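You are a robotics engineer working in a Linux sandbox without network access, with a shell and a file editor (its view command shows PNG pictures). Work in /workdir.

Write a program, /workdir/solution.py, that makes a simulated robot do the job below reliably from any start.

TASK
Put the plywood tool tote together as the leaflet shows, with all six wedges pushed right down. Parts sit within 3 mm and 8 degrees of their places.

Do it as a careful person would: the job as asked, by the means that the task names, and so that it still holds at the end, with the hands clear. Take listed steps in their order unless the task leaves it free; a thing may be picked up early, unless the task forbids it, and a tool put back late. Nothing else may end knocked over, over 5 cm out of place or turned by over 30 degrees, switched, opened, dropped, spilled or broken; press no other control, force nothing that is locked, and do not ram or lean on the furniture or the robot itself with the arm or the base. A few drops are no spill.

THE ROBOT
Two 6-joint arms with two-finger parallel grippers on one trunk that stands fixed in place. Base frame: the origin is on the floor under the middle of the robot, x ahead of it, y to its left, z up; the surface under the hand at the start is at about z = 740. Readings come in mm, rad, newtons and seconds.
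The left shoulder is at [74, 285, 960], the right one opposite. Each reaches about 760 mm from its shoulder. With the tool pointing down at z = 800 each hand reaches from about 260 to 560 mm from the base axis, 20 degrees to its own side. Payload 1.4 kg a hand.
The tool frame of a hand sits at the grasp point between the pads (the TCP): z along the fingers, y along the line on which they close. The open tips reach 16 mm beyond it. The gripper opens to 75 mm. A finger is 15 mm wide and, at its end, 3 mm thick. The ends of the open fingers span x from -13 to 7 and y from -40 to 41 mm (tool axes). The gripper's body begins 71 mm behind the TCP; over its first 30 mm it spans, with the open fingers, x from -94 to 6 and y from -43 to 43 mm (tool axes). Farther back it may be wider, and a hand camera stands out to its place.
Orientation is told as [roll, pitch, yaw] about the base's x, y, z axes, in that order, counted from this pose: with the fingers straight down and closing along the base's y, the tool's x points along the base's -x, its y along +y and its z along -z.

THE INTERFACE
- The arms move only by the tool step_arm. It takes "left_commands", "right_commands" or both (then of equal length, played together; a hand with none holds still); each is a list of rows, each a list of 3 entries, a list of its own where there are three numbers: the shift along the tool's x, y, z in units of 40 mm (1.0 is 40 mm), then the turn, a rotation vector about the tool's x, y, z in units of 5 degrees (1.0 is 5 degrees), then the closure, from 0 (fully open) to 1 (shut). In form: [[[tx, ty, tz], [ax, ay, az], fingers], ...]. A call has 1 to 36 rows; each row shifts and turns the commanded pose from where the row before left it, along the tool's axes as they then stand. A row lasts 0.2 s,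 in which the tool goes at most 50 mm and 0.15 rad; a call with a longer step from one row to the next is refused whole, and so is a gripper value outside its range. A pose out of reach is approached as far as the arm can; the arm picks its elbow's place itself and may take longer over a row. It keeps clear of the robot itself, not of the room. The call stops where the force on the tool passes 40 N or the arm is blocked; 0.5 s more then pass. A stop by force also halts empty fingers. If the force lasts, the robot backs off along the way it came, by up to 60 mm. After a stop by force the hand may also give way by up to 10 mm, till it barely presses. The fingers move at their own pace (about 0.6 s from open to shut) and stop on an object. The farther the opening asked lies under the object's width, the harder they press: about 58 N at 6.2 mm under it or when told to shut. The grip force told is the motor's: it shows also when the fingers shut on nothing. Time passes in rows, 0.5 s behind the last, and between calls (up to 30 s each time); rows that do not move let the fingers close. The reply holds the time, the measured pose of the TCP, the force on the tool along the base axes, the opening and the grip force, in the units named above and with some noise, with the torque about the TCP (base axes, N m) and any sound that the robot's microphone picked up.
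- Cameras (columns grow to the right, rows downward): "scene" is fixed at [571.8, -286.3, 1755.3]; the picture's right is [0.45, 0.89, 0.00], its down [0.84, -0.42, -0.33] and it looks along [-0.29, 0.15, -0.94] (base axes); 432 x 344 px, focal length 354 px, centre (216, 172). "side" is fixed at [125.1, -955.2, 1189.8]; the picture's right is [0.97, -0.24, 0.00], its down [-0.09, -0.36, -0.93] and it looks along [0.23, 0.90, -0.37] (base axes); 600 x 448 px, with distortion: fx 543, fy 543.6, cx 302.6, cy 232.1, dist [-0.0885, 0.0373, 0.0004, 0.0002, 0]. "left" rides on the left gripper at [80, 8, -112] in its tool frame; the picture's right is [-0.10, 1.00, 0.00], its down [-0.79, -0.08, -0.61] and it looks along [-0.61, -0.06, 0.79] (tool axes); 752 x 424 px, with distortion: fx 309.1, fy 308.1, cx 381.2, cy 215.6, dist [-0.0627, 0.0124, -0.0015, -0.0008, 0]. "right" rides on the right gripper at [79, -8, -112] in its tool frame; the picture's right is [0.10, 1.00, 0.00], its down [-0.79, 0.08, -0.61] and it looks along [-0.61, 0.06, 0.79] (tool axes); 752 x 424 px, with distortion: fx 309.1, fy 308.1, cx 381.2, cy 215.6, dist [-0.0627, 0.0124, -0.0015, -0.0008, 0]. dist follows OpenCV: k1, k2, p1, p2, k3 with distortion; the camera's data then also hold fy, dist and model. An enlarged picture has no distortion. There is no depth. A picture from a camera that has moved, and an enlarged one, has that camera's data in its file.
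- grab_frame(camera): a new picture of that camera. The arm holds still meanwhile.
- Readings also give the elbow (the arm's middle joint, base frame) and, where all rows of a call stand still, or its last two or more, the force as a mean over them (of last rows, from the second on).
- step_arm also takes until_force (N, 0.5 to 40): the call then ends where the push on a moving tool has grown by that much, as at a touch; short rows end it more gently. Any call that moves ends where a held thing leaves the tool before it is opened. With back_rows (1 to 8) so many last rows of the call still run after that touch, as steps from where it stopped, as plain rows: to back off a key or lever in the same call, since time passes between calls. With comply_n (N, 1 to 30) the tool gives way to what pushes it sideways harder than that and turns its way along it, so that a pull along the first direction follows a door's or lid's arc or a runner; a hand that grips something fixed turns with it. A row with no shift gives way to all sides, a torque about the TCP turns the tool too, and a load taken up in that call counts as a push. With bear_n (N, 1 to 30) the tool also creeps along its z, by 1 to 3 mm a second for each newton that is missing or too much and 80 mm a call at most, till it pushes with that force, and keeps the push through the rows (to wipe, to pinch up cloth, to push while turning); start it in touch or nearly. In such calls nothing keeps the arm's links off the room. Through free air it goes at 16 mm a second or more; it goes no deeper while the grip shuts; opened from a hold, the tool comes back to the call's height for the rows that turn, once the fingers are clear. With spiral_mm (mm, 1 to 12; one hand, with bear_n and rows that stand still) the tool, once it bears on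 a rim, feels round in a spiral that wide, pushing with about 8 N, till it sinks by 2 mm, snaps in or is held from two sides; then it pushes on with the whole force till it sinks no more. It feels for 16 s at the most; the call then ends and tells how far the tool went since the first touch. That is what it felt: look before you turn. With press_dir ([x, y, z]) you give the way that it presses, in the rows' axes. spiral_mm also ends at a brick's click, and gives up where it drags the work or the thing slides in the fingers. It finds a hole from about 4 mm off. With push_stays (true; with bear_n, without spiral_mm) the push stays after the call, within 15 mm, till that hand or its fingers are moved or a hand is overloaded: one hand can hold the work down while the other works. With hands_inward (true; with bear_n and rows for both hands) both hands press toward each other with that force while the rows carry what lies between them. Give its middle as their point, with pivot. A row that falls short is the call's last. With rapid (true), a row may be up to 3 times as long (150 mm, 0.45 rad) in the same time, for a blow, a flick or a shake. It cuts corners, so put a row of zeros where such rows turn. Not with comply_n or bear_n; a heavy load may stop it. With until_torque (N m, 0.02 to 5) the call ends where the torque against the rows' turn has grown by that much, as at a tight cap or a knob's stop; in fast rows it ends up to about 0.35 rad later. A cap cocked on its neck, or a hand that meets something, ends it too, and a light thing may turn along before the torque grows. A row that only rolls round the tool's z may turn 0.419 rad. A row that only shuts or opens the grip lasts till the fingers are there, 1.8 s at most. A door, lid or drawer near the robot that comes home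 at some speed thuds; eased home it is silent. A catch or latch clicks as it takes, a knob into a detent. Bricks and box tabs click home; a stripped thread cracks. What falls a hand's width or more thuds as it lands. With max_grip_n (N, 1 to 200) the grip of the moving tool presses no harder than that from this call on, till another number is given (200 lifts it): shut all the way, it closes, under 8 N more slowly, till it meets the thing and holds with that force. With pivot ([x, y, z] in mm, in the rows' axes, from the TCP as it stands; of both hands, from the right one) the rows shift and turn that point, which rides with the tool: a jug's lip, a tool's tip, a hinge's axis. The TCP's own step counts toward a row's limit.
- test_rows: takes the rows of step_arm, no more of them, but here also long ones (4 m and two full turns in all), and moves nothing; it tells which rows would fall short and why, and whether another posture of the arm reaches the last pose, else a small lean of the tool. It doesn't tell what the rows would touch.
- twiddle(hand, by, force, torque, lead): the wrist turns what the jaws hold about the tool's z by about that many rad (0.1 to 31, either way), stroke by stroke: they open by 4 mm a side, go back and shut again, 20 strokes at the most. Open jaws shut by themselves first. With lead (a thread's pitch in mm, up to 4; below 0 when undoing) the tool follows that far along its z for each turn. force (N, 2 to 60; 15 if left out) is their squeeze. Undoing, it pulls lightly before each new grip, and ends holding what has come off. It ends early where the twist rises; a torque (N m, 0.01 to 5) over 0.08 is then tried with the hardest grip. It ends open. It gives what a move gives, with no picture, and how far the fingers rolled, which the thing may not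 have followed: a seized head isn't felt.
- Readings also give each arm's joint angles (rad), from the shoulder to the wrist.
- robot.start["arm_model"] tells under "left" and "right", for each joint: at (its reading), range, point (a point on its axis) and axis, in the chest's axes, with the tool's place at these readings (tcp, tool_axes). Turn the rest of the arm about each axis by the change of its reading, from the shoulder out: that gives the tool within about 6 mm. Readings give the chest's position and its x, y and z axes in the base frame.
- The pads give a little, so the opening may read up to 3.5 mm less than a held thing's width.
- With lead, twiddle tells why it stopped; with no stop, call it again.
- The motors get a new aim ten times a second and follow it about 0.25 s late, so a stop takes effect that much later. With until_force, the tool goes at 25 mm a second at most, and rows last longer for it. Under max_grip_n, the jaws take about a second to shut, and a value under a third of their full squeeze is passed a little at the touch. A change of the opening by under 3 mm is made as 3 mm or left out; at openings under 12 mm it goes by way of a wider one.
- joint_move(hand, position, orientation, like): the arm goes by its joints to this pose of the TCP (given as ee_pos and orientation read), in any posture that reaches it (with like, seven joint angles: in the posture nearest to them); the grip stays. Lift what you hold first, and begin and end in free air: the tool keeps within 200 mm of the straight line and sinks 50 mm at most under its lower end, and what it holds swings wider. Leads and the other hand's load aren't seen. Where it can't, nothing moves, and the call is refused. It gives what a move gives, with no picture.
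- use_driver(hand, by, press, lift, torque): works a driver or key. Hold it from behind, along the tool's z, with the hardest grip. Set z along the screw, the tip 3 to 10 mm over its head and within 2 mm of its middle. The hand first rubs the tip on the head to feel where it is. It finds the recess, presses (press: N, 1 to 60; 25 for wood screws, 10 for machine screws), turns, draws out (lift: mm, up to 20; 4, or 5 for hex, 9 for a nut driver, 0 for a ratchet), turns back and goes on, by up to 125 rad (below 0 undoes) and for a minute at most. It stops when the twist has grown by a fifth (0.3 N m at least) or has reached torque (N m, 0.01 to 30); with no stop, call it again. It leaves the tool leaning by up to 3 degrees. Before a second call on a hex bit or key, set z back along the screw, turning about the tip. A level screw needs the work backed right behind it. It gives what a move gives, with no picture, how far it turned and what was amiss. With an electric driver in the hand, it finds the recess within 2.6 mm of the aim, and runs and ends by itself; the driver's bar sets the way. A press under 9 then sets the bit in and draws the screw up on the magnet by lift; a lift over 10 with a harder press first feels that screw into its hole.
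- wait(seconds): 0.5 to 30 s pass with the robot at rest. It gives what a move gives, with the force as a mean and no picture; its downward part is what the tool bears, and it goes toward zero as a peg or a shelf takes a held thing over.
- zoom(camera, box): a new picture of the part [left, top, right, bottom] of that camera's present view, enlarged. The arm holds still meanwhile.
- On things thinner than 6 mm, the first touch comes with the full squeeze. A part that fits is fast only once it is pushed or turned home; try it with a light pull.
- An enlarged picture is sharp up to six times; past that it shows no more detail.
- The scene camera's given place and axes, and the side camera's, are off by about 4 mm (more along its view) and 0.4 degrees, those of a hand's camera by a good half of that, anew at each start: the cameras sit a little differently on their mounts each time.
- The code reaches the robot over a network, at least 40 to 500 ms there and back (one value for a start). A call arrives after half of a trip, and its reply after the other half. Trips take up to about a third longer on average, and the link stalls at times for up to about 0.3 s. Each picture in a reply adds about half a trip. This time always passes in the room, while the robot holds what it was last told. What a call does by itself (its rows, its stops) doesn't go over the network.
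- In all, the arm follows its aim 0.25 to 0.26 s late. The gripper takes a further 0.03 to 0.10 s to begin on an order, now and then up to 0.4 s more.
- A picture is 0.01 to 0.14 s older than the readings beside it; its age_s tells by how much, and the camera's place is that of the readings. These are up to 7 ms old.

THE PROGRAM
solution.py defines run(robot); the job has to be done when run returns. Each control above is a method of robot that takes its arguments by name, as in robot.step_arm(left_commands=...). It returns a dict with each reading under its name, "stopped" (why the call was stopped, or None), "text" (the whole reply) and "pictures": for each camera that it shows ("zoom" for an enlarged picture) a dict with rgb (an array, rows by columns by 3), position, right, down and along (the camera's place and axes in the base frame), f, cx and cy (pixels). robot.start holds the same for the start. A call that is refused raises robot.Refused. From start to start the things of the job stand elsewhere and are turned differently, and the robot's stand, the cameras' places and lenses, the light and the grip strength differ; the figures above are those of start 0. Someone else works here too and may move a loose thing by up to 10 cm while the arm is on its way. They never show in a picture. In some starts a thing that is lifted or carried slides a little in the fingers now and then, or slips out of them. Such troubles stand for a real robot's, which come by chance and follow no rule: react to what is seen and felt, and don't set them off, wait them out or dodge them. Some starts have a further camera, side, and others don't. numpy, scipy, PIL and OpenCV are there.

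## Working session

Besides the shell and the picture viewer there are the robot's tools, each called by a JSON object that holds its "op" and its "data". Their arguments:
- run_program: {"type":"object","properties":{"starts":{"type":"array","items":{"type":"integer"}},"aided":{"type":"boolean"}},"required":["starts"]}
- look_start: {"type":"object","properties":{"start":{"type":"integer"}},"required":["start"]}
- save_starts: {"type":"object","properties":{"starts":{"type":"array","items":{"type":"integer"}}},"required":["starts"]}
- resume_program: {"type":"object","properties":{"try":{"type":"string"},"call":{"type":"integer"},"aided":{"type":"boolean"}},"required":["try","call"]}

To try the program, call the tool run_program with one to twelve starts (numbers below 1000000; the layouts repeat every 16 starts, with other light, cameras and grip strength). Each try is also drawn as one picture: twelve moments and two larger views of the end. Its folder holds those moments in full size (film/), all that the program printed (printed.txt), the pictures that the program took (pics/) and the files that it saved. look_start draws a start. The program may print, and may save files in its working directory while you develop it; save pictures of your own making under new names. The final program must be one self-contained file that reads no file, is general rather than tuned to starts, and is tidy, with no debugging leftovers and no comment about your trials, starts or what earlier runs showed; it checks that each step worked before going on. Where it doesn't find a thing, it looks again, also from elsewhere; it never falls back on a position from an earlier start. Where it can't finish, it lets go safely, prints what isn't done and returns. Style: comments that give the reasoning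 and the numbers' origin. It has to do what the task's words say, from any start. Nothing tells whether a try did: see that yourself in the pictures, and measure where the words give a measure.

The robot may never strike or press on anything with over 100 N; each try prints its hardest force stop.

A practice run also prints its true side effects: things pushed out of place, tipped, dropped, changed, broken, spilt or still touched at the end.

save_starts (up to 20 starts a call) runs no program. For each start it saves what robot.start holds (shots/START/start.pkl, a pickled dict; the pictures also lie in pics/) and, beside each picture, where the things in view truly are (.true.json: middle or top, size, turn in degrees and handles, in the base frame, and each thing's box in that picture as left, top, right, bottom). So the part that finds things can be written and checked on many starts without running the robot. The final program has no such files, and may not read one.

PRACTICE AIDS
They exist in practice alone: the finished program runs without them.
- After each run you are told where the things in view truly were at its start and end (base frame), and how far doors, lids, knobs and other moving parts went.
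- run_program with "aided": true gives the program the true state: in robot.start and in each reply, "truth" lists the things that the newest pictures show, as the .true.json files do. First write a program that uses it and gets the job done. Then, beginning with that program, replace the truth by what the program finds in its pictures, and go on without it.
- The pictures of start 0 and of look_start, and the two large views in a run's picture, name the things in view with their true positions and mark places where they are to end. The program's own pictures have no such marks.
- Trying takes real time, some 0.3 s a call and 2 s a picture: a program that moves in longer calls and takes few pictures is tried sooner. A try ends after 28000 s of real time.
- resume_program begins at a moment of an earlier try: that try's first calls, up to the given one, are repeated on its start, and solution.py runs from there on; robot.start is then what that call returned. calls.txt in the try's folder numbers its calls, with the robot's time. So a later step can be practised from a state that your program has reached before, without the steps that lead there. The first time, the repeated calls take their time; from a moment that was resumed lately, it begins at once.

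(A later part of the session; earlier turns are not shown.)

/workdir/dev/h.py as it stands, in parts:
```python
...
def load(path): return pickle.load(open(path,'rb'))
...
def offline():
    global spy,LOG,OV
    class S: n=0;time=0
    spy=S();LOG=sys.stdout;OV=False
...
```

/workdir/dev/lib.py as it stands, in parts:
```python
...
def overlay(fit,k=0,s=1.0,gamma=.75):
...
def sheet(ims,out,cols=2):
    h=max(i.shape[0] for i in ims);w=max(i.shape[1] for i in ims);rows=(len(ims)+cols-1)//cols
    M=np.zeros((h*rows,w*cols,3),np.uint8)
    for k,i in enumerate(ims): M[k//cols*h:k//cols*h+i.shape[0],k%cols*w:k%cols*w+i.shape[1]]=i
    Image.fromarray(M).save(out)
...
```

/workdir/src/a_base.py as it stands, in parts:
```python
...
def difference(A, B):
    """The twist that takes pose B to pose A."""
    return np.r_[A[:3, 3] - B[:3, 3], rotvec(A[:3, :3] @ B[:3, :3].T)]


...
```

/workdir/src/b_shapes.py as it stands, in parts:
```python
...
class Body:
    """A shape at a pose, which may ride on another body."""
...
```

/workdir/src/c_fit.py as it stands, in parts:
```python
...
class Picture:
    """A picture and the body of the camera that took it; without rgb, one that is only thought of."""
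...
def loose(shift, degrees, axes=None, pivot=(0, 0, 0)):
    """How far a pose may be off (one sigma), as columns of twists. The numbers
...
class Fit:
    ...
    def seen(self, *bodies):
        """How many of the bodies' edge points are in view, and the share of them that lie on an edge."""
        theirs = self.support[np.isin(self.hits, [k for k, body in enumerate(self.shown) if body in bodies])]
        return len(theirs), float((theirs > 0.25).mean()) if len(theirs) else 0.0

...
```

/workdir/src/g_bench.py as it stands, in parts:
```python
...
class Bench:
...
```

```bash
cd /workdir; cat src/i_plan.py src/j_work.py src/k_job.py
```

```text
# ---------------------------------------------------------------------------
# Choosing a hand and a grasp
# ---------------------------------------------------------------------------

# T is the hand in the part's frame, depth the way from where the fingertips first pass the part.
GRASP = np.dtype([("T", float, (4, 4)), ("width", float), ("depth", float), ("cost", float)])


def pinches(shape, tips, axis, width, leans, cost, down=-Z):
    """Grasps that close along axis with the fingertips at one of the tips, turned about that axis
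    by leans (degrees) from the direction down. Those are left out where the part is in the hand's way."""
    grasps = []
    for tip, lean, y in itertools.product(np.array(tips, float), leans, (axis, -axis)):
        z = rot(axis * lean * DEG) @ down
        backs = np.arange(160.0)
        depth = backs[shape.distance(tip - np.outer(backs, z)) < 5].max()
        grasps.append((pose(tip - FINGERTIP * z, np.c_[cross(y, z), y, z]), width, depth, cost(tip, lean)))
    grasps = np.array(grasps, GRASP)
    centres, radii = hand_balls(width + 2.0, len(grasps))
    room = shape.distance(carried(grasps["T"], centres).reshape(-1, 3)).reshape(len(grasps), -1) - 1.2 * radii
    return grasps[room.min(1) > 0.5]


def backed(hands, way):
    """Hand poses drawn back along the fingers."""
    hands = hands.copy()
    hands[..., :3, 3] -= np.asarray(way)[..., None] * hands[..., :3, 2]
    return hands


def upright(tip, lean):
    return tip[2] / 60 + abs(tip[0]) / 60 + abs(lean) / 100


# The fingertips touch first, so they are put near the line of the push that seats the part.
GRASPS = {
    END: pinches(END, [(0, 0, z) for z in (70, 85, 100)], Y, 9, range(-50, 51, 10), upright),
    SIDE: pinches(SIDE, [(x, 0, z) for x in (-60, 0, 60) for z in (22, 32)], Y, 9, range(-60, 61, 10), upright),
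    DIVIDER: pinches(DIVIDER, [(0, 0, 22), (0, 0, 32)], Y, 9, range(-60, 61, 10), upright),
    # Far out the hand can only point outward; it then holds the bar by two opposite edges.
    BAR: np.concatenate([pinches(BAR, [(x, 0, 0) + roll @ (-6 * Z * bool(a) - 2 * Z) for x in (-124, 124)], roll @ Y,
                                 20 * roll[1, 1] + 16 * abs(roll[1, 2]), range(-60, 61, 10),
                                 lambda tip, lean: abs(lean) / 100 + bool(a), roll @ -Z)
                         for a in (0, -25, 25, -35, 35, -45, 45) for roll in [rot(X * a * DEG)]]),
    WEDGE: np.concatenate([pinches(WEDGE, [(x, 0, z) for x in (-2, 0, 2) for z in (10, 16)], Y, 16, range(-100, 101, 5),
                                   lambda tip, lean: tip[2] / 30 + abs(tip[0]) / 10),
                           pinches(WEDGE, [(0, 0, 10), (0, 0, 16)], X, 12, range(-100, 101, 5), lambda tip, lean: tip[2] / 30)])}
GAPE = 16.0     # how much wider than the part the fingers come and go
HOVER = 35.0    # how far from the part they wait for the first look
# A part may go in askew, which gains 4 mm of reach a degree, and be let go before it binds.
# For each shape: the height that it turns about, and pairs of degrees and mm left to go.
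ASKEW = {WEDGE: (-5, [(4, 0), (7, 6), (10, 10)]), SIDE: (50, [(2, 0), (5, 14), (9, 19)]), BAR: (0, [(4, 0)])}


class Seat:
    """Where a part belongs on a body, and the straight way (in that body's axes, depth mm long) by which it gets there."""

    def __init__(self, name, shape, on, local, way, depth, left=0.0, cost=0.0):
        self.name, self.shape, self.on, self.local, self.way, self.depth = name, shape, on, local, way, depth
        self.left, self.cost, self.part = left, cost, None

    def direction(self):
        return self.on.T[:3, :3] @ self.way

    def at(self, short=0.0):
        return shifted(self.on.T @ self.local, -short * self.direction())

    def ways(self):
        """The seat with the part either way round, straight and, on the tote, askew."""
        height, tilts = ASKEW.get(self.shape, (0, [])) if self.on.shape is FLOOR else (0, [])
        outward = -np.sign(self.on.T[0, 1]) * X     # turning about this swings the part's foot away from the robot
        ways = []
        for degrees, left in [(0, 0)] + tilts:
            T = twisted(self.local, np.r_[0, 0, 0, -outward * degrees * DEG], apply(self.local, height * Z))
            ways += [Seat(self.name, self.shape, self.on, T @ turn, rot(-outward * degrees * DEG) @ self.way, self.depth,
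                          left, degrees / 5 + 0.5 * bool(left)) for turn in (np.eye(4), HALF_TURN)]
        return ways


class Planner(Survey):
    def strain(self, arm, hands, opening, bodies):
        """How ill each hand pose suits the arm: near 0 with room all round, infinite where it doesn't fit."""
        cost = np.full(len(hands), np.inf)
        q = arm.reach(hands)
        left = spare(q)
        able = left > 5 * DEG
        if able.any():
            centres, radii = arm.balls(q[able], np.broadcast_to(opening, len(hands))[able], load=False)
            # The fingertips are placed by sight; farther from them, errors of angle add up.
            need = 1.2 + 0.06 * norm(centres - carried(hands[able], FINGERTIP * Z[None]), axis=2)
            room = (clearance(centres, radii, bodies) - np.minimum(need, 14)).min(1)
            cost[able] = np.where(room > 0, np.exp(-np.abs(room) / 4), np.inf) + 1.5 * np.exp(-(left[able] / DEG - 5) / 10)
        return cost

    def rate(self, arm, stages, bodies):
        """The worst strain over the stages, each hand poses and openings."""
        worst = np.zeros(len(stages[0][0]))
        for hands, opening in stages:
            k = np.isfinite(worst)
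            if k.any():
                worst[k] = np.maximum(worst[k], self.strain(arm, hands[k], np.broadcast_to(opening, len(k))[k], bodies))
        return worst

    def rate_taking(self, arm, part, grasps):
        hands, wide = part.T @ grasps["T"], grasps["width"] + GAPE
        stages = [(backed(hands, share * (grasps["depth"] + HOVER)), wide) for share in (0, 1, 0.33, 0.67)]
        stages += [(shifted(hands, up * Z), grasps["width"]) for up in (15, 30)]
        return self.rate(arm, stages, self.obstacles(arm, [part], other=False))

    def rate_seating(self, arm, part, seat, grasps):
        hands = seat.at(seat.left) @ grasps["T"]
        stages = [(backed(hands, share * (grasps["depth"] + 15)), grasps["width"] + GAPE) for share in (0, 1, 0.5)]
        stages += [(seat.at(short) @ grasps["T"], grasps["width"]) for short in np.linspace(seat.left, seat.depth + 20, 4)[1:]]
        costs = self.rate(arm, stages, self.obstacles(arm, [part], other=False))
        if part.shape is BAR:       # it is pushed from its rear end
            costs[grasps["T"][:, 0, 3] * (seat.local[:3, 0] @ seat.way) > 0] = np.inf
        return 1.5 * costs + seat.cost

    def plan(self, parts, seats):
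        """For each part and seat that one grip can join: cost, arm, grasp, and the way into the seat."""
        plans = {}
        grasps = GRASPS[seats[0].shape]
        for arm in self.arms:
            taking = np.array([self.rate_taking(arm, part, grasps) for part in parts]) + grasps["cost"]
            able = np.isfinite(taking).any(0)
            for seat in seats if able.any() else []:
                for way in seat.ways():
                    if way.cost > 0 and all(plans.get((part, seat), (np.inf,))[0] < way.cost + 1.5 for part in parts):
                        break
                    costs = taking[:, able] + self.rate_seating(arm, parts[0], way, grasps[able])
                    for part, row in zip(parts, costs):
                        if row.min() < plans.get((part, seat), (np.inf,))[0]:
                            plans[part, seat] = (row.min(), arm, grasps[able][row.argmin()], way)
        return plans

    def hole_seats(self):
        return [Seat("hole", WEDGE, self.block, inv(self.block.T) @ T, -Z, SHANK) for T in self.free_holes()]

    def seats(self):
        """The leaflet's steps 2 to 7; within a step the order is free."""
        floor, across = self.floor, rot(Z * np.pi / 2)
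        return [
            [Seat("end", END, floor, pose((s * END_X, 0, 0), across), -s * X, 38) for s in (1, -1)],
            [Seat("tenon wedge", WEDGE, floor, pose((s * HOLE_X, t * TENON_Y, DECK_Z)), -Z, SHANK) for s in (1, -1) for t in (1, -1)],
            [Seat("side", SIDE, floor, pose((0, s * SIDE_Y, DECK_Z)), -Z, 54) for s in (-1, 1)],
            [Seat("divider", DIVIDER, floor, pose((s * DIVIDER_X, 0, DECK_Z), across), -Z, 54) for s in (1, -1)],
            [Seat("bar", BAR, floor, pose((0, 0, WINDOW_Z)), s * X, 247) for s in (1, -1)],
            [Seat("bar wedge", WEDGE, floor, pose((s * HOLE_X, 0, WINDOW_Z + 8)), -Z, SHANK) for s in (1, -1)]]


# ---------------------------------------------------------------------------
# Taking a part and setting it in
# ---------------------------------------------------------------------------

# The points of a part that have to meet their openings, and the mm left to go when they do.
KEYS = {END: [(-TENON_Y, 0, 30), (TENON_Y, 0, 30)], WEDGE: [(0, 0, -SHANK)], SIDE: [(-END_X, 0, 0), (END_X, 0, 0)],
        DIVIDER: [(-SIDE_Y, 0, 0), (SIDE_Y, 0, 0)], BAR: [(138, 0, 0)]}
GATES = {END: [38], WEDGE: [SHANK], SIDE: [54, 27], DIVIDER: [54, 27], BAR: [247, 38]}


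def keys_of(seat):
    keys = np.array(KEYS[seat.shape], float)
    return keys * np.sign(seat.local[:3, 0] @ seat.way) if seat.shape is BAR else keys


def offsets(part, seat, up=0.0):
    """How far the part's key points lie short of their seat, and how they lie beside the way there."""
    gaps = apply(seat.at(), keys_of(seat)) + up * Z - apply(part.T, keys_of(seat))
    short = gaps @ seat.direction()
    return short, gaps - np.outer(short, seat.direction())


class Worker(Planner):
    def in_hand(self, arm, slip):
        """How a held part may lie between the pads: it slides by slip mm and swings about the fingertips."""
        tips = apply(arm.hand.T, FINGERTIP * Z) - arm.held.T[:3, 3]
        return loose((slip, 0.4, slip), (0.8, 1.5 * slip, 1.0), arm.hand.T, tips)

    def sight(self, arm, part):
        """Places the hand and a part that it is about to take."""
        pictures = [self.picture(arm.camera)]
        if part.shape is WEDGE:
            pictures.append(self.picture(arm.camera, corners_of([part]), 30))
        play = ((0.6, 0.4, 0), (0.7, 0.7, 2)) if part.shape is WEDGE else ((0.4, 0.2, 0), (0.1, 0, 0.2))
        fit = self.fit(pictures, {part: loose(*play, part.T)} if part.parent else {}, 3)
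        if not fit.agrees([part], 15, 0.45):
            raise Trouble(f"the {part.name} is not where it was")

    def take(self, arm, part, grasp):
        def hand(back=0.0):
            return backed(part.T @ grasp["T"], back)

        def slip():
            return inv(hand()) @ arm.hand.T

        def miss():
            return np.abs((apply(slip(), FINGERTIP * Z) - FINGERTIP * Z) / (2.0, 1.5, 2.5)).max()

        arm.opening = grasp["width"] + GAPE
        self.travel(arm, arm.angles(hand(grasp["depth"] + HOVER)))
        self.sight(arm, part)
        self.must(arm.line(hand(grasp["depth"] + 3), 15, 1.0, 3))
        self.sight(arm, part)
        for _ in range(2):
            self.must(arm.settle(hand(), miss))
            self.sight(arm, part)
            say("take miss", round(miss(), 2), difference(slip(), np.eye(4)) / SHIFT_TURN)
            if miss() < 1.2:
                break
        # The pads square the part up between them; what is off within their plane stays.
        off = difference(slip(), np.eye(4)) * (1, 0, 1, 0, 1, 0)
        arm.set_opening(0)
        say("gap", arm.gap)
        if not -4.5 < arm.gap - grasp["width"] < 1.5:
            raise Trouble(f"the fingers have missed the {part.name}")
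        part.parent, part.local, part.home = arm.hand, inv(grasp["T"] @ twisted(np.eye(4), off)), None
        arm.held = part
        self.must(arm.line(shifted(arm.hand.T, 32 * Z), 6, 0.6))
        self.watch(arm, [], 1.0)

    def must(self, stopped):
        if stopped:
            raise Trouble(stopped)

    def views(self, arm, eyes, points, get):
        pictures = [get(arm.camera)] + [get(eye, points, 35) for eye in eyes]
        if arm.held.shape is WEDGE:
            pictures.append(get(arm.camera, corners_of([arm.held]), 25))
        return pictures

    def watch(self, arm, eyes, slip=0.6, points=None):
        """Places the held part and what is round it, by the hand's own camera and the other eyes."""
        part, pictures = arm.held, self.views(arm, eyes, points, self.picture)
        before = part.local
        self.fit(pictures, {part: self.in_hand(arm, slip)}, 3)
        # The part has few edges beside all else, so it gets a search of its own.
        part.local = before
        Fit(pictures, [part], self.hiders(), {part: self.in_hand(arm, slip)}, 4)
        return self.fit(pictures, {part: self.in_hand(arm, 0.3) / 2}, 1)

    def focus(self, seat, part):
        return np.vstack([apply(seat.at(short), keys_of(seat)) for short in (0, seat.depth)] + [corners_of([part])])

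    def footholds(self, arm, margin):
        """Angles that have the shut fingertips 18 mm over the floor, between its feet. Room between
        the ends is scarce, so the poses with the best margin(angles) are varied over a few rounds."""
        low, high = np.array([(-np.pi, 0, -np.pi, -60, -48), (np.pi, 60 * DEG, np.pi, 60, 48)])
        numbers = self.random.uniform(low, high, (1500, 5))
        for _ in range(4):
            azimuth, lean, spin, x, y = numbers.T
            T = np.tile(np.eye(4), (len(x), 1, 1))
            T[:, :3, :3] = Rotation.from_euler("ZYZ", np.c_[azimuth, np.pi - lean, spin]).as_matrix()
            T[:, :3, 3] = apply(self.floor.T, np.c_[x, y, np.full(len(x), DECK_Z + 18)])
            q = arm.reach(backed(T, FINGERTIP))
            able = spare(q) > 10 * DEG
            if not able.any():
                return q[able]
            q, margins = q[able], margin(q[able])
            best = numbers[able][np.argsort(-np.minimum(margins, 4))[:40]]
            numbers = np.clip(np.repeat(best, 8, 0) + self.random.normal(0, 0.04 * (high - low), (8 * len(best), 5)), low - (9, 0, 9, 0, 0), high + (9, 0, 9, 0, 0))
        return q

    def helper_for(self, arm, seat):
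        """Brings the other hand to where its camera best shows how the held part lines up. For an end
        it also holds the floor down, which is too light to stay put. Returns the further cameras to use."""
        part, other = arm.held, arm.other
        points, across = self.focus(seat, part), np.eye(3) - 0.7 * np.outer(seat.direction(), seat.direction())

        def doubt():
            pictures = self.views(arm, [other.camera], points, self.imagined)
            shown = self.in_view(pictures)
            fit = Fit(pictures, shown, self.hiders(), self.freedoms(pictures, shown, {part: self.in_hand(arm, 2)}), 0)
            spreads = fit.doubt_between(part, seat.on, apply(part.T, keys_of(seat)), fit.foreseen())
            return np.sqrt(np.linalg.eigvalsh(across @ spreads @ across).max())

        def margin(qs):
            centres, radii = other.balls(qs, other.opening)
            apart = clearance(centres + 100 * Z, radii, ghosts, 50).min(1)
            return np.minimum(clearance(centres, radii, bodies).min(1) - (11 if part.shape is END else 25), (apart - 30) / 2)

        if part.shape is WEDGE:
            return []
        ghosts = []
        for q in (arm.angles(seat.at(seat.left) @ inv(part.local)), arm.q):
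            arm.show(q)
            ghosts += [Body("", body.shape, shifted(body.T, 100 * Z)) for body in arm.bodies + [part]]
        arm.show(arm.q, arm.aim - arm.q)
        bodies = self.obstacles(other)
        other.set_opening(0 if part.shape is END else 75)
        options = self.footholds(other, margin) if part.shape is END else self.viewpoints(other, points.mean(0), 220, 460, 15)
        q = self.best_of(other, options, lambda qs: margin(qs) > 0, lambda: 8 * doubt(), 20)
        if q is None:
            say("no helper")
            return [self.scene]
        self.travel(other, q)
        self.fit([self.picture(other.camera)], tries=3)
        say("doubt with other", doubt())
        if part.shape is END:
            height = apply(inv(self.floor.T), apply(other.hand.T, FINGERTIP * Z))[2] - DECK_Z
            down = shifted(other.hand.T, -height * Z)
            self.must(other.line(down, 6))
            self.must(other.line(down, force=-14 * Z, shake=0.5, calm=3))
            other.busy = True
        return [other.camera]

    def insert(self, arm, seat):
        part = arm.held
        up = 4.0 * (part.shape is END)      # an end is lined up clear of the table, where nothing drags it

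        def hand(short, up=0.0):
            return shifted(seat.at(short), up * Z) @ inv(part.local)

        def miss():
            beside = offsets(part, seat, up)[1] * (1, 1, 0.3 if up else 1)
            return norm(beside, axis=1).max() / (1.6 if part.shape in (BAR, END) else 1.1)

        def look(slip=0.6):
            self.watch(arm, eyes, slip, self.focus(seat, part))
            short, beside = offsets(part, seat)
            say("   at", short.round(1), (beside @ seat.on.T[:3, :3]).round(1).tolist(),
                (difference(part.T, seat.at())[3:] @ seat.on.T[:3, :3] / DEG).round(1), "bias", (arm.bias / DEG).round(2))
            return short.max()

        def push(short, newtons, pace=4):
            point = apply(seat.at(short), keys_of(seat)).mean(0)
            self.must(arm.line(hand(short), pace, 0.8, 3, newtons * seat.direction() - 3 * Z * bool(up), point))

        self.travel(arm, arm.angles(hand(seat.depth + 20, 2 * up)))
        arm.busy = True
        eyes = self.helper_for(arm, seat)
        look(2)
        for gate in (g for g in GATES[part.shape] if g > seat.left + 5):
            for attempt in range(4):
                for _ in range(3 if gate == seat.depth or part.shape is BAR else attempt > 0):
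                    self.must(arm.settle(hand(gate + 6, up), miss))
                    look()
                    if miss() < 1:
                        break
                if up:
                    self.must(arm.line(hand(gate + 7, -1.5), 3, 0.8, 2))
                    push(gate + 7, 0)
                push(max(gate - 16, seat.left), 4 if up else 1.5)
                if look() < gate - 6:
                    break
            else:
                raise Trouble(f"the {part.name} doesn't go in")
        for newtons in {WEDGE: (8, 16, 26), BAR: (0, 0, 0), END: (5, 7, 8)}.get(part.shape, (4, 8, 14)):
            push(seat.left, newtons * (seat.left == 0))
            if look() < seat.left + 0.8:
                break
        arm.relax()
        look()
        return eyes

    def let_go(self, arm, seat, grasp, eyes):
        part, other = arm.held, arm.other
        part.ride_on(seat.on)
        arm.held = None
        arm.set_opening(grasp["width"] + GAPE)
        self.must(arm.line(backed(arm.hand.T, grasp["depth"] + 15), 10, 0.5))
        arm.busy = False
        points = self.focus(seat, part)
        pictures = [self.picture(arm.camera)] + [self.picture(eye, points, 35) for eye in eyes + [arm.camera] * (part.shape is WEDGE)]
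        self.fit(pictures, {part: loose(1, 1, part.T)}, 3)
        short, beside = offsets(part, seat)
        say("   left at", short.round(1), (beside @ seat.on.T[:3, :3]).round(1).tolist(),
            (difference(part.T, seat.at())[3:] @ seat.on.T[:3, :3] / DEG).round(1))
        part.home = seat.local
        if other.busy:
            other.relax()
            other.line(shifted(other.hand.T, 25 * Z), 8)
            other.busy = False
class Job(Worker):
    def spare_parts(self, shape):
        return [part for part in self.of(shape) if part.home is None]

    def next_seats(self):
        for step in self.steps:
            todo = [seat for seat in step if seat.part is None]
            if todo and not (step[0].shape is BAR and len(todo) < 2):
                return todo
        return []

    def one_part(self, todo):
        parts = self.spare_parts(todo[0].shape)
        plans = self.plan(parts, todo)
        if not plans:
            plans = self.plan([p for p in parts if p.parent is None], self.hole_seats())
        if not plans:
            raise Trouble("no plan")
        best = min(itertools.permutations(parts, min(len(parts), len(todo))), key=lambda ps: sum(plans.get(k, (20,))[0] for k in zip(ps, todo)))
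        keys = [k for k in zip(best, todo) if k in plans and todo[0].shape is not BAR] or list(plans)
        part, seat = min(keys, key=lambda k: plans[k][0])
        cost, arm, grasp, way = plans[part, seat]
        say("=====", seat.name, seat.local[:3, 3], "part", part.T[:3, 3].round(), arm.side, round(cost, 1), "left", way.left, "ask", way.cost,
            "lean", round(angle_between((way.at() @ grasp["T"])[:3, 2], -Z) / DEG), "w", grasp["width"])
        self.take(arm, part, grasp)
        eyes = self.insert(arm, way)
        self.let_go(arm, way, grasp, eyes)
        if seat.on is self.block:
            part.home = None
        else:
            seat.part = part
            part.home = seat.local @ (HALF_TURN if part.local[:3, 0] @ seat.local[:3, 0] < 0 else np.eye(4))
```

```bash
cd /workdir; cat dev/h.py dev/drive.py dev/cfg.py dev/ed.py dev/lib.py lg solution.py dev/t10.py
```

```text
"""dev harness: records calls, saves overlays of fits, checkpoints"""
import lib,copyreg,traceback,io
from lib import *
_names={id(v):k for k,v in vars(lib).items() if isinstance(v,Shape)}
for i,s in enumerate(FINGERS): _names[id(s)]=f'FINGERS[{i}]'
for i,s in enumerate(LINKS): _names[id(s)]=f'LINKS[{i}]'
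def _shape(n): return eval(n,vars(lib))
copyreg.pickle(Shape,lambda s:(_shape,(_names[id(s)],)))
def _shape_name(s): return _names.get(id(s))
def _none(): return None
class Spy:
    def __init__(s,robot):
        s.robot=robot;s.start=robot.start;s.Refused=robot.Refused;s.n=0;s.time=robot.start['time'];s.last=robot.start;s.truth=robot.start.get('truth');s.log=[];s.worst=0
    def __reduce__(s): return (_none,())
    def __getattr__(s,name):
        f=getattr(s.robot,name)
        def call(**k):
            s.n+=1
            r=f(**k);s.time=r.get('time',s.time)
            if 'left_ee_pos' in r: s.last=r
            if r.get('truth') is not None and r.get('pictures'): s.truth=r['truth']
            if r.get('stopped'): say('  !! stopped:',r['stopped'])
            t=r.get('text','')
            for line in t.splitlines():
                if 'sound' in line.lower() or 'hear' in line.lower(): say('  !! ',line[:150])
            s.log.append((s.n,name,k,{a:b for a,b in r.items() if a not in('pictures','truth')}))
            return r
        return call
spy=None;LOG=None;OV=True;count=[0]
def say(*a):
    LOG.write(f'[{spy.n:4d} {spy.time:6.1f}] '+' '.join(str(x) for x in a)+'\n');LOG.flush()
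lib.say=say
_fit=Bench.fit
def fit(self,pictures,free=None,tries=2,**k):
    before={t:t.T for t in self.things+[a.hand for a in self.arms]};t0=time.process_time()
    pre=dumps((self,pictures,free,tries,k)) if OV=='keep' else None
    f=_fit(self,pictures,free,tries,**k)
    count[0]+=1;tag=f'{spy.n:04d}_{count[0]%10}'
    txt=[]
    for b in f.free:
        if b in before:
            d=difference(b.T,before[b])
            if norm(d[:3])>1 or norm(d[3:])>DEG: txt.append(f'{b.name[:5]}:{d[:3].round(1).tolist()}{(d[3:]/DEG).round(1).tolist()}'.replace(' ',''))
    sup=' '.join(f'{b.name[:3]}{f.seen(b)[0]}/{f.seen(b)[1]*100:.0f}' for b in f.shown if f.seen(b)[0]>8 and (f.seen(b)[1]<.6 or (free and b in free) or b.name=='floor'))
    say(f'  fit {tag} {"".join(p.camera.name[0] for p in pictures)} {time.process_time()-t0:.1f}s',' '.join(txt),'|',sup)
    if OV:
        ims=[overlay(f,i) for i in range(len(pictures))]
        h=max(i.shape[0] for i in ims)
        cv2.imwrite(f'o{tag}.jpg',np.hstack([np.pad(i,((0,h-i.shape[0]),(0,0),(0,0))) for i in ims])[...,::-1],[1,88])
        if pre: open(f'f{tag}.pkl','wb').write(pre)
    return f
Bench.fit=fit
def _pic(camera,rgb,f,centre,dist,size):
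    d={'f':f[0],'fy':f[1],'cx':centre[0]+.5,'cy':centre[1]+.5,'dist':dist,'size':size}
    if rgb is not None: d['rgb']=cv2.imdecode(rgb,1)
    return Picture(d,camera)
copyreg.pickle(Picture,lambda p:(_pic,(p.camera,None if p.rgb is None else cv2.imencode('.png',p.rgb)[1],p.f,p.centre,p.dist,p.size)))
def dumps(x): return pickle.dumps(x)
def keep(name,x): open(name+'.pkl','wb').write(dumps(x))
def load(path): return pickle.load(open(path,'rb'))
def attach(job,robot):
    job.robot=robot
    for a in job.arms: a.robot=robot
def begin(robot):
    global spy,LOG
    spy=Spy(robot);LOG=open('log.txt','w');return spy
def offline():
    global spy,LOG,OV
    class S: n=0;time=0
    spy=S();LOG=sys.stdout;OV=False
_picture=Bench.picture
PICS=[]
def picture(self,*a,**k):
    p=_picture(self,*a,**k)
    if OV=='keep': keep(f'p{spy.n:04d}',(self,p,a,k))
    return p
Bench.picture=picture
def guarded(f):
    try: f()
    except Exception:
        say(traceback.format_exc());print(traceback.format_exc().strip().splitlines()[-1][:200])
    keep('calls',spy.log)

_run=Arm.run
def run_(self,path):
    r=_run(self,path)
    if VERBOSE: say('      ran',len(path),'lag',((self.aim-self.q)/DEG).round(2),'F',spy.last[self.side+'_wrist_force'])
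    return r
VERBOSE=False
Arm.run=run_

def patch(job):
    for a in job.arms:
        if not hasattr(a,'push'): a.push=np.zeros(6)
"""dev driver: runs the job part by part, with checkpoints; settings in /workdir/dev/cfg.py"""
import h
from h import *
def run(robot):
    cfg={};exec(open('/workdir/dev/cfg.py').read(),cfg)
    h.OV=cfg.get('OV',True)
    h.VERBOSE=cfg.get('VERBOSE',False)
    robot=begin(robot)
    def main():
        if cfg.get('RESUME'):
            job=load(cfg['RESUME']);attach(job,robot);patch(job);robot.n=int(cfg['RESUME'].split('_')[-1][:-4])
        else:
            job=Job(robot);job.survey();job.steps=job.seats()
        n=0
        while job.next_seats() and n<cfg.get('PARTS',99):
            keep(f'ck_{robot.n}',job);say('CHECKPOINT',robot.n)
            job.one_part(job.next_seats());n+=1
        keep(f'ck_{robot.n}',job);say('CHECKPOINT',robot.n)
    guarded(main)
OV='keep'
PARTS=3
VERBOSE=True
RESUME='/workdir/runs/018_start2/ck_64.pkl'
def sub(f,a,b):
    f='/workdir/'+f;s=open(f).read(); assert s.count(a)==1,(f,s.count(a),a); open(f,'w').write(s.replace(a,b))
import glob,os,sys,pickle,time
_ns=globals()
for _f in sorted(glob.glob('/workdir/src/*.py')):
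    exec(compile(open(_f).read(),_f,'exec'),_ns)
np.set_printoptions(precision=2,suppress=True,linewidth=200)
from PIL import Image
def cam_T(p):
    U,_,V=np.linalg.svd(np.array([p['right'],p['down'],p['along']]).T)
    return pose(p['position'],U@V)
def read_T(r,side): return pose(r[side+'_ee_pos'],Rotation.from_euler('xyz',r[side+'_orientation']).as_matrix()@TOOL_DOWN)
def overlay(fit,k=0,s=1.0,gamma=.75):
    pic=fit.pictures[k]
    im=cv2.resize((255*(pic.rgb/255.)**gamma).astype(np.uint8),None,fx=s,fy=s,interpolation=cv2.INTER_CUBIC)
    pixels,normal,span,scale,J,owners,points=fit._points(pic)
    if len(pixels):
        fine=np.hypot(.5,.2*scale)
        pl,st=fit._peaks(pic,pixels,normal,span,3*fine+1)
        ok=(st*np.exp(-.5*(pl/1.5/fine[:,None])**2)).max(1)>.25
        for p,d,o in zip(pixels,span,ok):
            a=((p-d*.25+.5)*s-.5)*16;b=((p+d*.25+.5)*s-.5)*16
            cv2.line(im,tuple(int(v) for v in a),tuple(int(v) for v in b),(0,255,0) if o else (255,0,255),1,cv2.LINE_AA,4)
    return im
def sheet(ims,out,cols=2):
    h=max(i.shape[0] for i in ims);w=max(i.shape[1] for i in ims);rows=(len(ims)+cols-1)//cols
    M=np.zeros((h*rows,w*cols,3),np.uint8)
    for k,i in enumerate(ims): M[k//cols*h:k//cols*h+i.shape[0],k%cols*w:k%cols*w+i.shape[1]]=i
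    Image.fromarray(M).save(out)
def truth_T(t):
    c=np.array(t['centre']);y=t['yaw']*DEG;n=t['name']
    if n=='handle bar': return flat_pose(*c,y)
    if n=='wedge':
        if t['tilt']<10: return flat_pose(c[0],c[1],c[2]-2.5,y)
        return None
    if 'holder' in n: y+=np.pi/2
    return flat_pose(c[0],c[1],t['foot_top_z'][0],y)
SH={'tote floor':FLOOR,'handle bar':BAR,'tote end':END,'tote side':SIDE,'tote divider':DIVIDER,'wedge':WEDGE,'wedge block':BLOCK}
def truth_bodies(s):
    sys.path.insert(0,'/workdir');import json
    T={}
    for f in sorted(glob.glob(f'/workdir/shots/{s%16}/pics/*.true.json')):
        for t in json.load(open(f))['things']: T[(t['name'],tuple(t['centre']))]=t
    out=[]
    for t in T.values():
        if t['name'] in SH and truth_T(t) is not None:
            b=Body(t['name'],SH[t['name']],truth_T(t));out.append(b)
            if t['name']=='tote side': out.append(Body('holder',HOLDER,shifted(b.T,-9*Z)))
            if t['name']=='handle bar': out.append(Body('rest',REST,shifted(b.T,-27*Z)))
    return out
#!/bin/bash
# lg run [from-call] : short log
f=$(ls -d /workdir/runs/$1* | head -1)/log.txt
grep -v " fit " $f | grep -v " ran " | awk -v a=${2:-0} -F'[][ ]+' '($2+0>=a || $0 !~ /^\[/)' | cut -c1-${W:-150} | sed 's/  */ /g'
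import sys; sys.path.insert(0,'/workdir/dev')
import drive
def run(robot): drive.run(robot)
from h import *
offline()
def desc(plan,part):
    c,arm,g,seat=plan;T=seat.at()@g['T'];lean=np.arccos(-T[2,2])/DEG
    return f"{arm.side[0]} c{c:.1f} l{lean:.0f}{'up' if T[2,0]>0 else 'dn'} sp{spare(arm.reach(T))/DEG:.0f}"+(f" w{g['width']:.0f}" if part.shape is BAR else '')+(f" ASK{angle_between(seat.local[:3,2],Z)/DEG:.0f}" if seat.cost else '')
for s in [int(a) for a in sys.argv[1:]]:
    b=load(f'../runs/014_start{s}/survey.pkl');b.__class__=Planner;t0=time.time()
    for w in b.of(WEDGE):
        if w.T[2,3]>780: w.ride_on(b.block);w.T=min(b.free_holes(),key=lambda T:norm(T[:3,3]-w.T[:3,3]))
    out=[f'== {s} {b.floor.T[:2,3].round()} {round(heading(b.floor.T)/DEG)}']
    done=[]
    for step in b.seats():
        todo=list(step);line=[]
        while todo:
            parts=[p for p in b.of(todo[0].shape) if p not in done]
            plans=b.plan(parts,todo)
            if not plans and todo[0].shape is WEDGE:
                loose_=[p for p in parts if p.parent is None]
                pl=b.plan(loose_,b.hole_seats()) if loose_ else {}
                if pl:
                    (part,seat),plan=min(pl.items(),key=lambda o:o[1][0]);line.append('[HOME '+desc(plan,part)+']');part.ride_on(b.block);part.T=seat.at();continue
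            if not plans:
                seat=todo[0];part=parts[0]
                ok=[max(int(np.isfinite(b.rate_seating(a,part,w,GRASPS[seat.shape])).sum()) for w in seat.ways()) for a in b.arms]
                line.append(f'NONE {seat.local[:2,3]} seat{ok} '+str([(p.T[:3,3].round().astype(int).tolist(),int(np.abs(p.T[2,:3]).argmax()),[int(np.isfinite(b.rate_taking(a,p,GRASPS[p.shape])).sum()) for a in b.arms]) for p in parts]))
            else:
                n=min(len(todo),len(parts))
                best=min((sum(plans.get(k,(20,))[0] for k in zip(ps,todo)),i,ps) for i,ps in enumerate(itertools.permutations(parts,n))) if todo[0].shape is not BAR else None
                keys=[k for k in zip(best[2],todo) if k in plans] if best else list(plans)
                part,seat=min(keys,key=lambda k:plans[k][0]);line.append(desc(plans[part,seat],part))
            part.ride_on(b.floor);part.T=seat.at();done.append(part);todo.remove(seat)
            if seat.shape is BAR: break
        out.append(f'  {step[0].name}: '+' | '.join(line))
    print('\n'.join(out),round(time.time()-t0),'s',flush=True)
```

View /workdir/start0/pics/000_right.png

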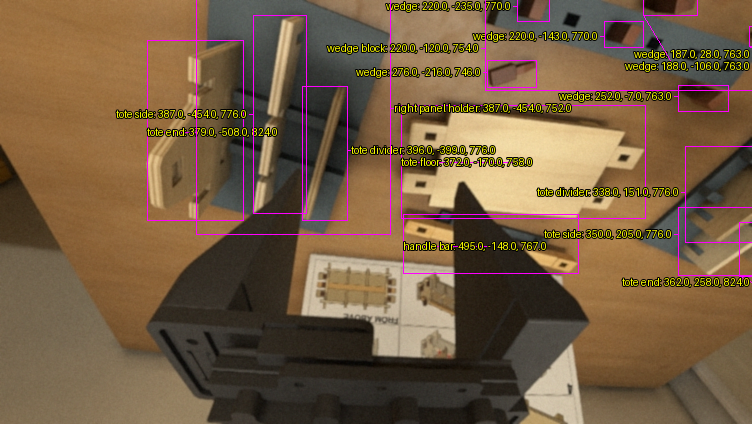

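```bash
cd /workdir; ./lg 019 | tail -60; ls runs/019_start2 | head -80; ls shots
```

```text
[ 64 104.3] CHECKPOINT 64
[ 64 104.3] ===== end [-104.5 0. 0. ] part [ 516. -367. 749.] right 1.7 left 0 ask 0.0 lean 40 w 9.0
[ 70 115.1] take miss 0.37 [-0.26 -0.21 -0.93 0.19 -0.11 -0.02]
[ 71 117.0] gap 8.7
[ 78 136.3] doubt with other 0.22779053204678226
[ 82 140.9] at [54.5 54.1] [[-0.0, -6.0, -9.5], [-0.0, -6.0, -11.0]] [ 1.5 -1.3 -0.4] bias [0. 0. 0. 0. 0. 0.]
[ 87 150.5] at [43.8 43.7] [[-0.0, 0.5, -3.0], [-0.0, 0.5, -2.6]] [-0.4 0.2 -0.1] bias [-0.07 -0.11 -0.42 -0.77 -0.24 0.09]
[ 92 158.8] at [-1.5 1. ] [[-0.0, -0.8, -0.4], [-0.0, -0.7, -0.6]] [ 0.3 -3.8 2.4] bias [-0.07 -0.11 -0.42 -0.77 -0.24 0.09]
[ 95 163.6] at [-4.1 -4.5] [[-0.0, -1.2, -0.2], [-0.0, -1.2, -0.5]] [ 0.3 -0.9 -0.4] bias [-0.07 -0.11 -0.42 -0.77 -0.24 0.09]
[ 98 166.7] at [-4.1 -4.5] [[-0.0, -1.0, -0.2], [-0.0, -1.0, -0.5]] [ 0.2 -0.9 -0.4] bias [-0.07 -0.11 -0.42 -0.77 -0.24 0.09]
[ 102 172.5] left at [-2.3 -1.3] [[-0.0, -0.0, 0.6], [-0.0, -0.0, -0.0]] [ 0.6 -1. 0.9]
[ 104 177.3] CHECKPOINT 104
[ 104 177.3] ===== tenon wedge [116. 30. 36.] part [372. 146. 768.] left 2.6 left 0 ask 0.0 lean 30 w 16.0
[ 113 195.0] take miss 0.46 [ 0.91 -0.27 -0.37 0. -0.01 -0.04]
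[ 114 197.5] gap 14.9
[ 120 205.5] at [45.9] [[0.5, 2.5, 0.0]] [-0.3 1. 0.7] bias [-0. -0.01 -0.01 -0.01 0. -0. ]
[ 123 209.7] at [28.] [[0.0, 0.2, 0.0]] [0.1 0.2 0.3] bias [-0. -0.01 -0.01 -0.01 0. -0. ]
[ 126 214.0] at [1.6] [[0.1, 1.5, 0.0]] [-0.1 -0.6 -0.3] bias [-0. -0.01 -0.01 -0.01 0. -0. ]
[ 129 217.3] at [-0.6] [[0.1, 1.7, 0.0]] [-0.2 -0.5 0. ] bias [-0. -0.01 -0.01 -0.01 0. -0. ]
[ 132 220.0] at [-0.3] [[0.2, 1.7, 0.0]] [-0.2 -0.5 0. ] bias [-0. -0.01 -0.01 -0.01 0. -0. ]
[ 136 224.7] left at [-0.3] [[-0.5, 0.4, 0.0]] [-0.9 -0.2 0. ]
[ 136 224.7] CHECKPOINT 136
[ 136 224.7] ===== tenon wedge [116. -30. 36.] part [337. 129. 761.] left 3.3 left 0 ask 0.8 lean 6 w 16.0
[ 146 246.3] take miss 0.81 [-1.51 0.07 0.18 0.04 -0.41 0.19]
[ 147 248.9] gap 14.9
[ 150 251.2] Traceback (most recent call last):
 File "/workdir/dev/h.py", line 79, in guarded
 try: f()
 ~^^
 File "/workdir/dev/drive.py", line 17, in main
 job.one_part(job.next_seats());n+=1
 ~~~~~~~~~~~~^^^^^^^^^^^^^^^^^^
 File "/workdir/src/k_job.py", line 26, in one_part
 eyes = self.insert(arm, way)
 File "/workdir/src/j_work.py", line 178, in insert
 self.travel(arm, arm.angles(hand(seat.depth + 20, 2 * up)))
 ~~~~~~~~~~^^^^^^^^^^^^^^^^^^^^^^^^^^^^^^^
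 File "/workdir/src/e_arm.py", line 198, in angles
 raise Trouble(f"the {self.side} hand can't reach {T[:3, 3].round()}")
lib.Trouble: the left hand can't reach [560. 161. 849.]

calls.pkl
calls.txt
ck_104.pkl
ck_136.pkl
ck_64.pkl
f0066_1.pkl
f0068_2.pkl
f0070_3.pkl
f0073_4.pkl
f0073_5.pkl
f0078_6.pkl
f0082_7.pkl
f0082_8.pkl
f0087_0.pkl
f0087_9.pkl
f0092_1.pkl
f0092_2.pkl
f0095_3.pkl
f0095_4.pkl
f0098_5.pkl
f0098_6.pkl
f0102_7.pkl
f0107_8.pkl
f0110_9.pkl
f0113_0.pkl
f0117_1.pkl
f0117_2.pkl
f0120_3.pkl
f0120_4.pkl
f0123_5.pkl
f0123_6.pkl
f0126_7.pkl
f0126_8.pkl
f0129_0.pkl
f0129_9.pkl
f0132_1.pkl
f0132_2.pkl
f0136_3.pkl
f0140_4.pkl
f0143_5.pkl
f0146_6.pkl
f0150_7.pkl
f0150_8.pkl
film
film.png
log.txt
o0066_1.jpg
o0068_2.jpg
o0070_3.jpg
o0073_4.jpg
o0073_5.jpg
o0078_6.jpg
o0082_7.jpg
o0082_8.jpg
o0087_0.jpg
o0087_9.jpg
o0092_1.jpg
o0092_2.jpg
o0095_3.jpg
o0095_4.jpg
o0098_5.jpg
o0098_6.jpg
o0102_7.jpg
o0107_8.jpg
o0110_9.jpg
o0113_0.jpg
o0117_1.jpg
o0117_2.jpg
o0120_3.jpg
o0120_4.jpg
o0123_5.jpg
o0123_6.jpg
o0126_7.jpg
o0126_8.jpg
o0129_0.jpg
o0129_9.jpg
o0132_1.jpg
o0132_2.jpg
o0136_3.jpg
o0140_4.jpg
0
1
10
11
12
13
14
15
2
3
4
5
6
7
8
9
```

```bash
cd /workdir/dev; cat > t14.py <<'E'
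from h import *
offline()
class R: pass
ims=[]
for s in range(16):
    r=R();r.start=pickle.load(open(f'../shots/{s}/start.pkl','rb'))
    b=Bench(r);line=f'{s:2d}'
    for arm in b.arms:
        p=Picture(r.start['pictures'][arm.side],arm.camera)
        fs=[Body('f',f.shape,f.local,arm.hand) for f in arm.fingers]
        before=arm.camera.local
        f=Fit([p],fs,fs,{arm.camera:loose(2.3,0.23)})
        d=difference(arm.camera.local,before)/SHIFT_TURN
        line+=f'  {d.round(2)} {f.seen(*fs)[0]} {f.seen(*fs)[1]:.2f} sd{np.sqrt(np.diag(f.spread))[:3].round(2)}'
        if s in(0,2,5): ims.append(overlay(f,0,2,.5)[280:780,250:1250])
    print(line)
sheet(ims,'../tmp/a.png',2)
E
python t14.py
```

```text
 0  [-2.31  2.14  2.17 -0.04  0.14 -0.2 ] 130 0.98 sd[0.14 0.19 0.23]  [ 1.33  0.13  1.93 -0.05  0.05  0.16] 130 0.93 sd[0.15 0.21 0.23]
 1  [ 3.46  2.85 -0.26 -0.32  0.06  0.09] 130 0.96 sd[0.16 0.2  0.24]  [-0.14  0.3   1.81 -0.    0.05  0.05] 130 0.98 sd[0.15 0.2  0.23]
 2  [-2.04 -2.45  5.17 -0.09  0.04  0.07] 130 0.99 sd[0.14 0.19 0.22]  [0.21 3.47 3.55 0.04 0.05 0.05] 130 0.93 sd[0.14 0.2  0.23]
 3  [ 2.77 -2.4  -2.71 -0.01 -0.    0.03] 130 0.92 sd[0.15 0.21 0.24]  [-0.61 -0.21 -0.11  0.11 -0.02  0.01] 130 0.98 sd[0.15 0.2  0.23]
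 4  [-1.98 -2.73 -0.11  0.06 -0.05 -0.1 ] 130 0.99 sd[0.14 0.2  0.23]  [-1.77 -0.04  4.62  0.16  0.02 -0.05] 130 0.98 sd[0.14 0.19 0.22]
 5  [ 1.91 -0.5  -1.11 -0.08  0.08  0.02] 130 0.96 sd[0.15 0.2  0.24]  [ 0.95 -1.3   0.34  0.16  0.08 -0.02] 130 0.99 sd[0.15 0.2  0.23]
 6  [ 0.03  0.92 -0.73  0.05 -0.1  -0.  ] 130 0.98 sd[0.15 0.2  0.23]  [-0.66 -1.03  3.17  0.07  0.12  0.09] 130 0.98 sd[0.15 0.2  0.23]
 7  [ 0.81 -2.65 -0.45  0.    0.03  0.07] 130 0.99 sd[0.15 0.2  0.23]  [ 1.23 -0.42 -3.25  0.32  0.03 -0.08] 130 0.96 sd[0.16 0.2  0.24]
 8  [-2.2  -1.19 -0.97  0.1   0.04  0.03] 130 0.95 sd[0.15 0.2  0.23]  [-1.88  0.05  2.4   0.18  0.01  0.06] 130 0.96 sd[0.14 0.2  0.23]
 9  [ 0.05  0.17 -0.47  0.1   0.   -0.1 ] 130 0.98 sd[0.15 0.2  0.23]  [-3.98  0.15  4.45  0.25 -0.01  0.09] 130 0.98 sd[0.14 0.19 0.22]
10  [ 1.93  1.17  0.27 -0.03  0.06 -0.03] 130 0.90 sd[0.15 0.21 0.23]  [-1.03 -1.    1.46  0.12  0.01  0.05] 130 0.98 sd[0.14 0.2  0.23]
11  [ 2.84 -2.48 -1.12  0.05  0.01  0.07] 130 0.99 sd[0.15 0.2  0.23]  [-1.98  0.19  1.01 -0.08  0.06  0.06] 130 0.95 sd[0.15 0.2  0.23]
12  [-2.74 -0.39 -0.53 -0.09  0.02 -0.01] 130 0.93 sd[0.15 0.2  0.23]  [ 3.04 -2.84  1.38 -0.05  0.13  0.22] 130 0.97 sd[0.15 0.2  0.23]
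13  [-0.53 -0.24 -1.39 -0.07 -0.04  0.03] 130 0.97 sd[0.15 0.2  0.23]  [-1.81 -0.3   0.73 -0.12  0.01  0.07] 130 0.98 sd[0.14 0.2  0.23]
14  [ 1.91 -0.91  1.29 -0.04  0.07  0.02] 130 0.92 sd[0.15 0.2  0.23]  [-5.17 -0.79  3.47  0.06 -0.12  0.03] 130 0.96 sd[0.14 0.19 0.22]
15  [-2.74  0.65  2.41 -0.16  0.02 -0.06] 130 0.98 sd[0.14 0.19 0.22]  [-2.12  2.75  2.07 -0.02 -0.02 -0.04] 130 0.95 sd[0.14 0.2  0.23]
```

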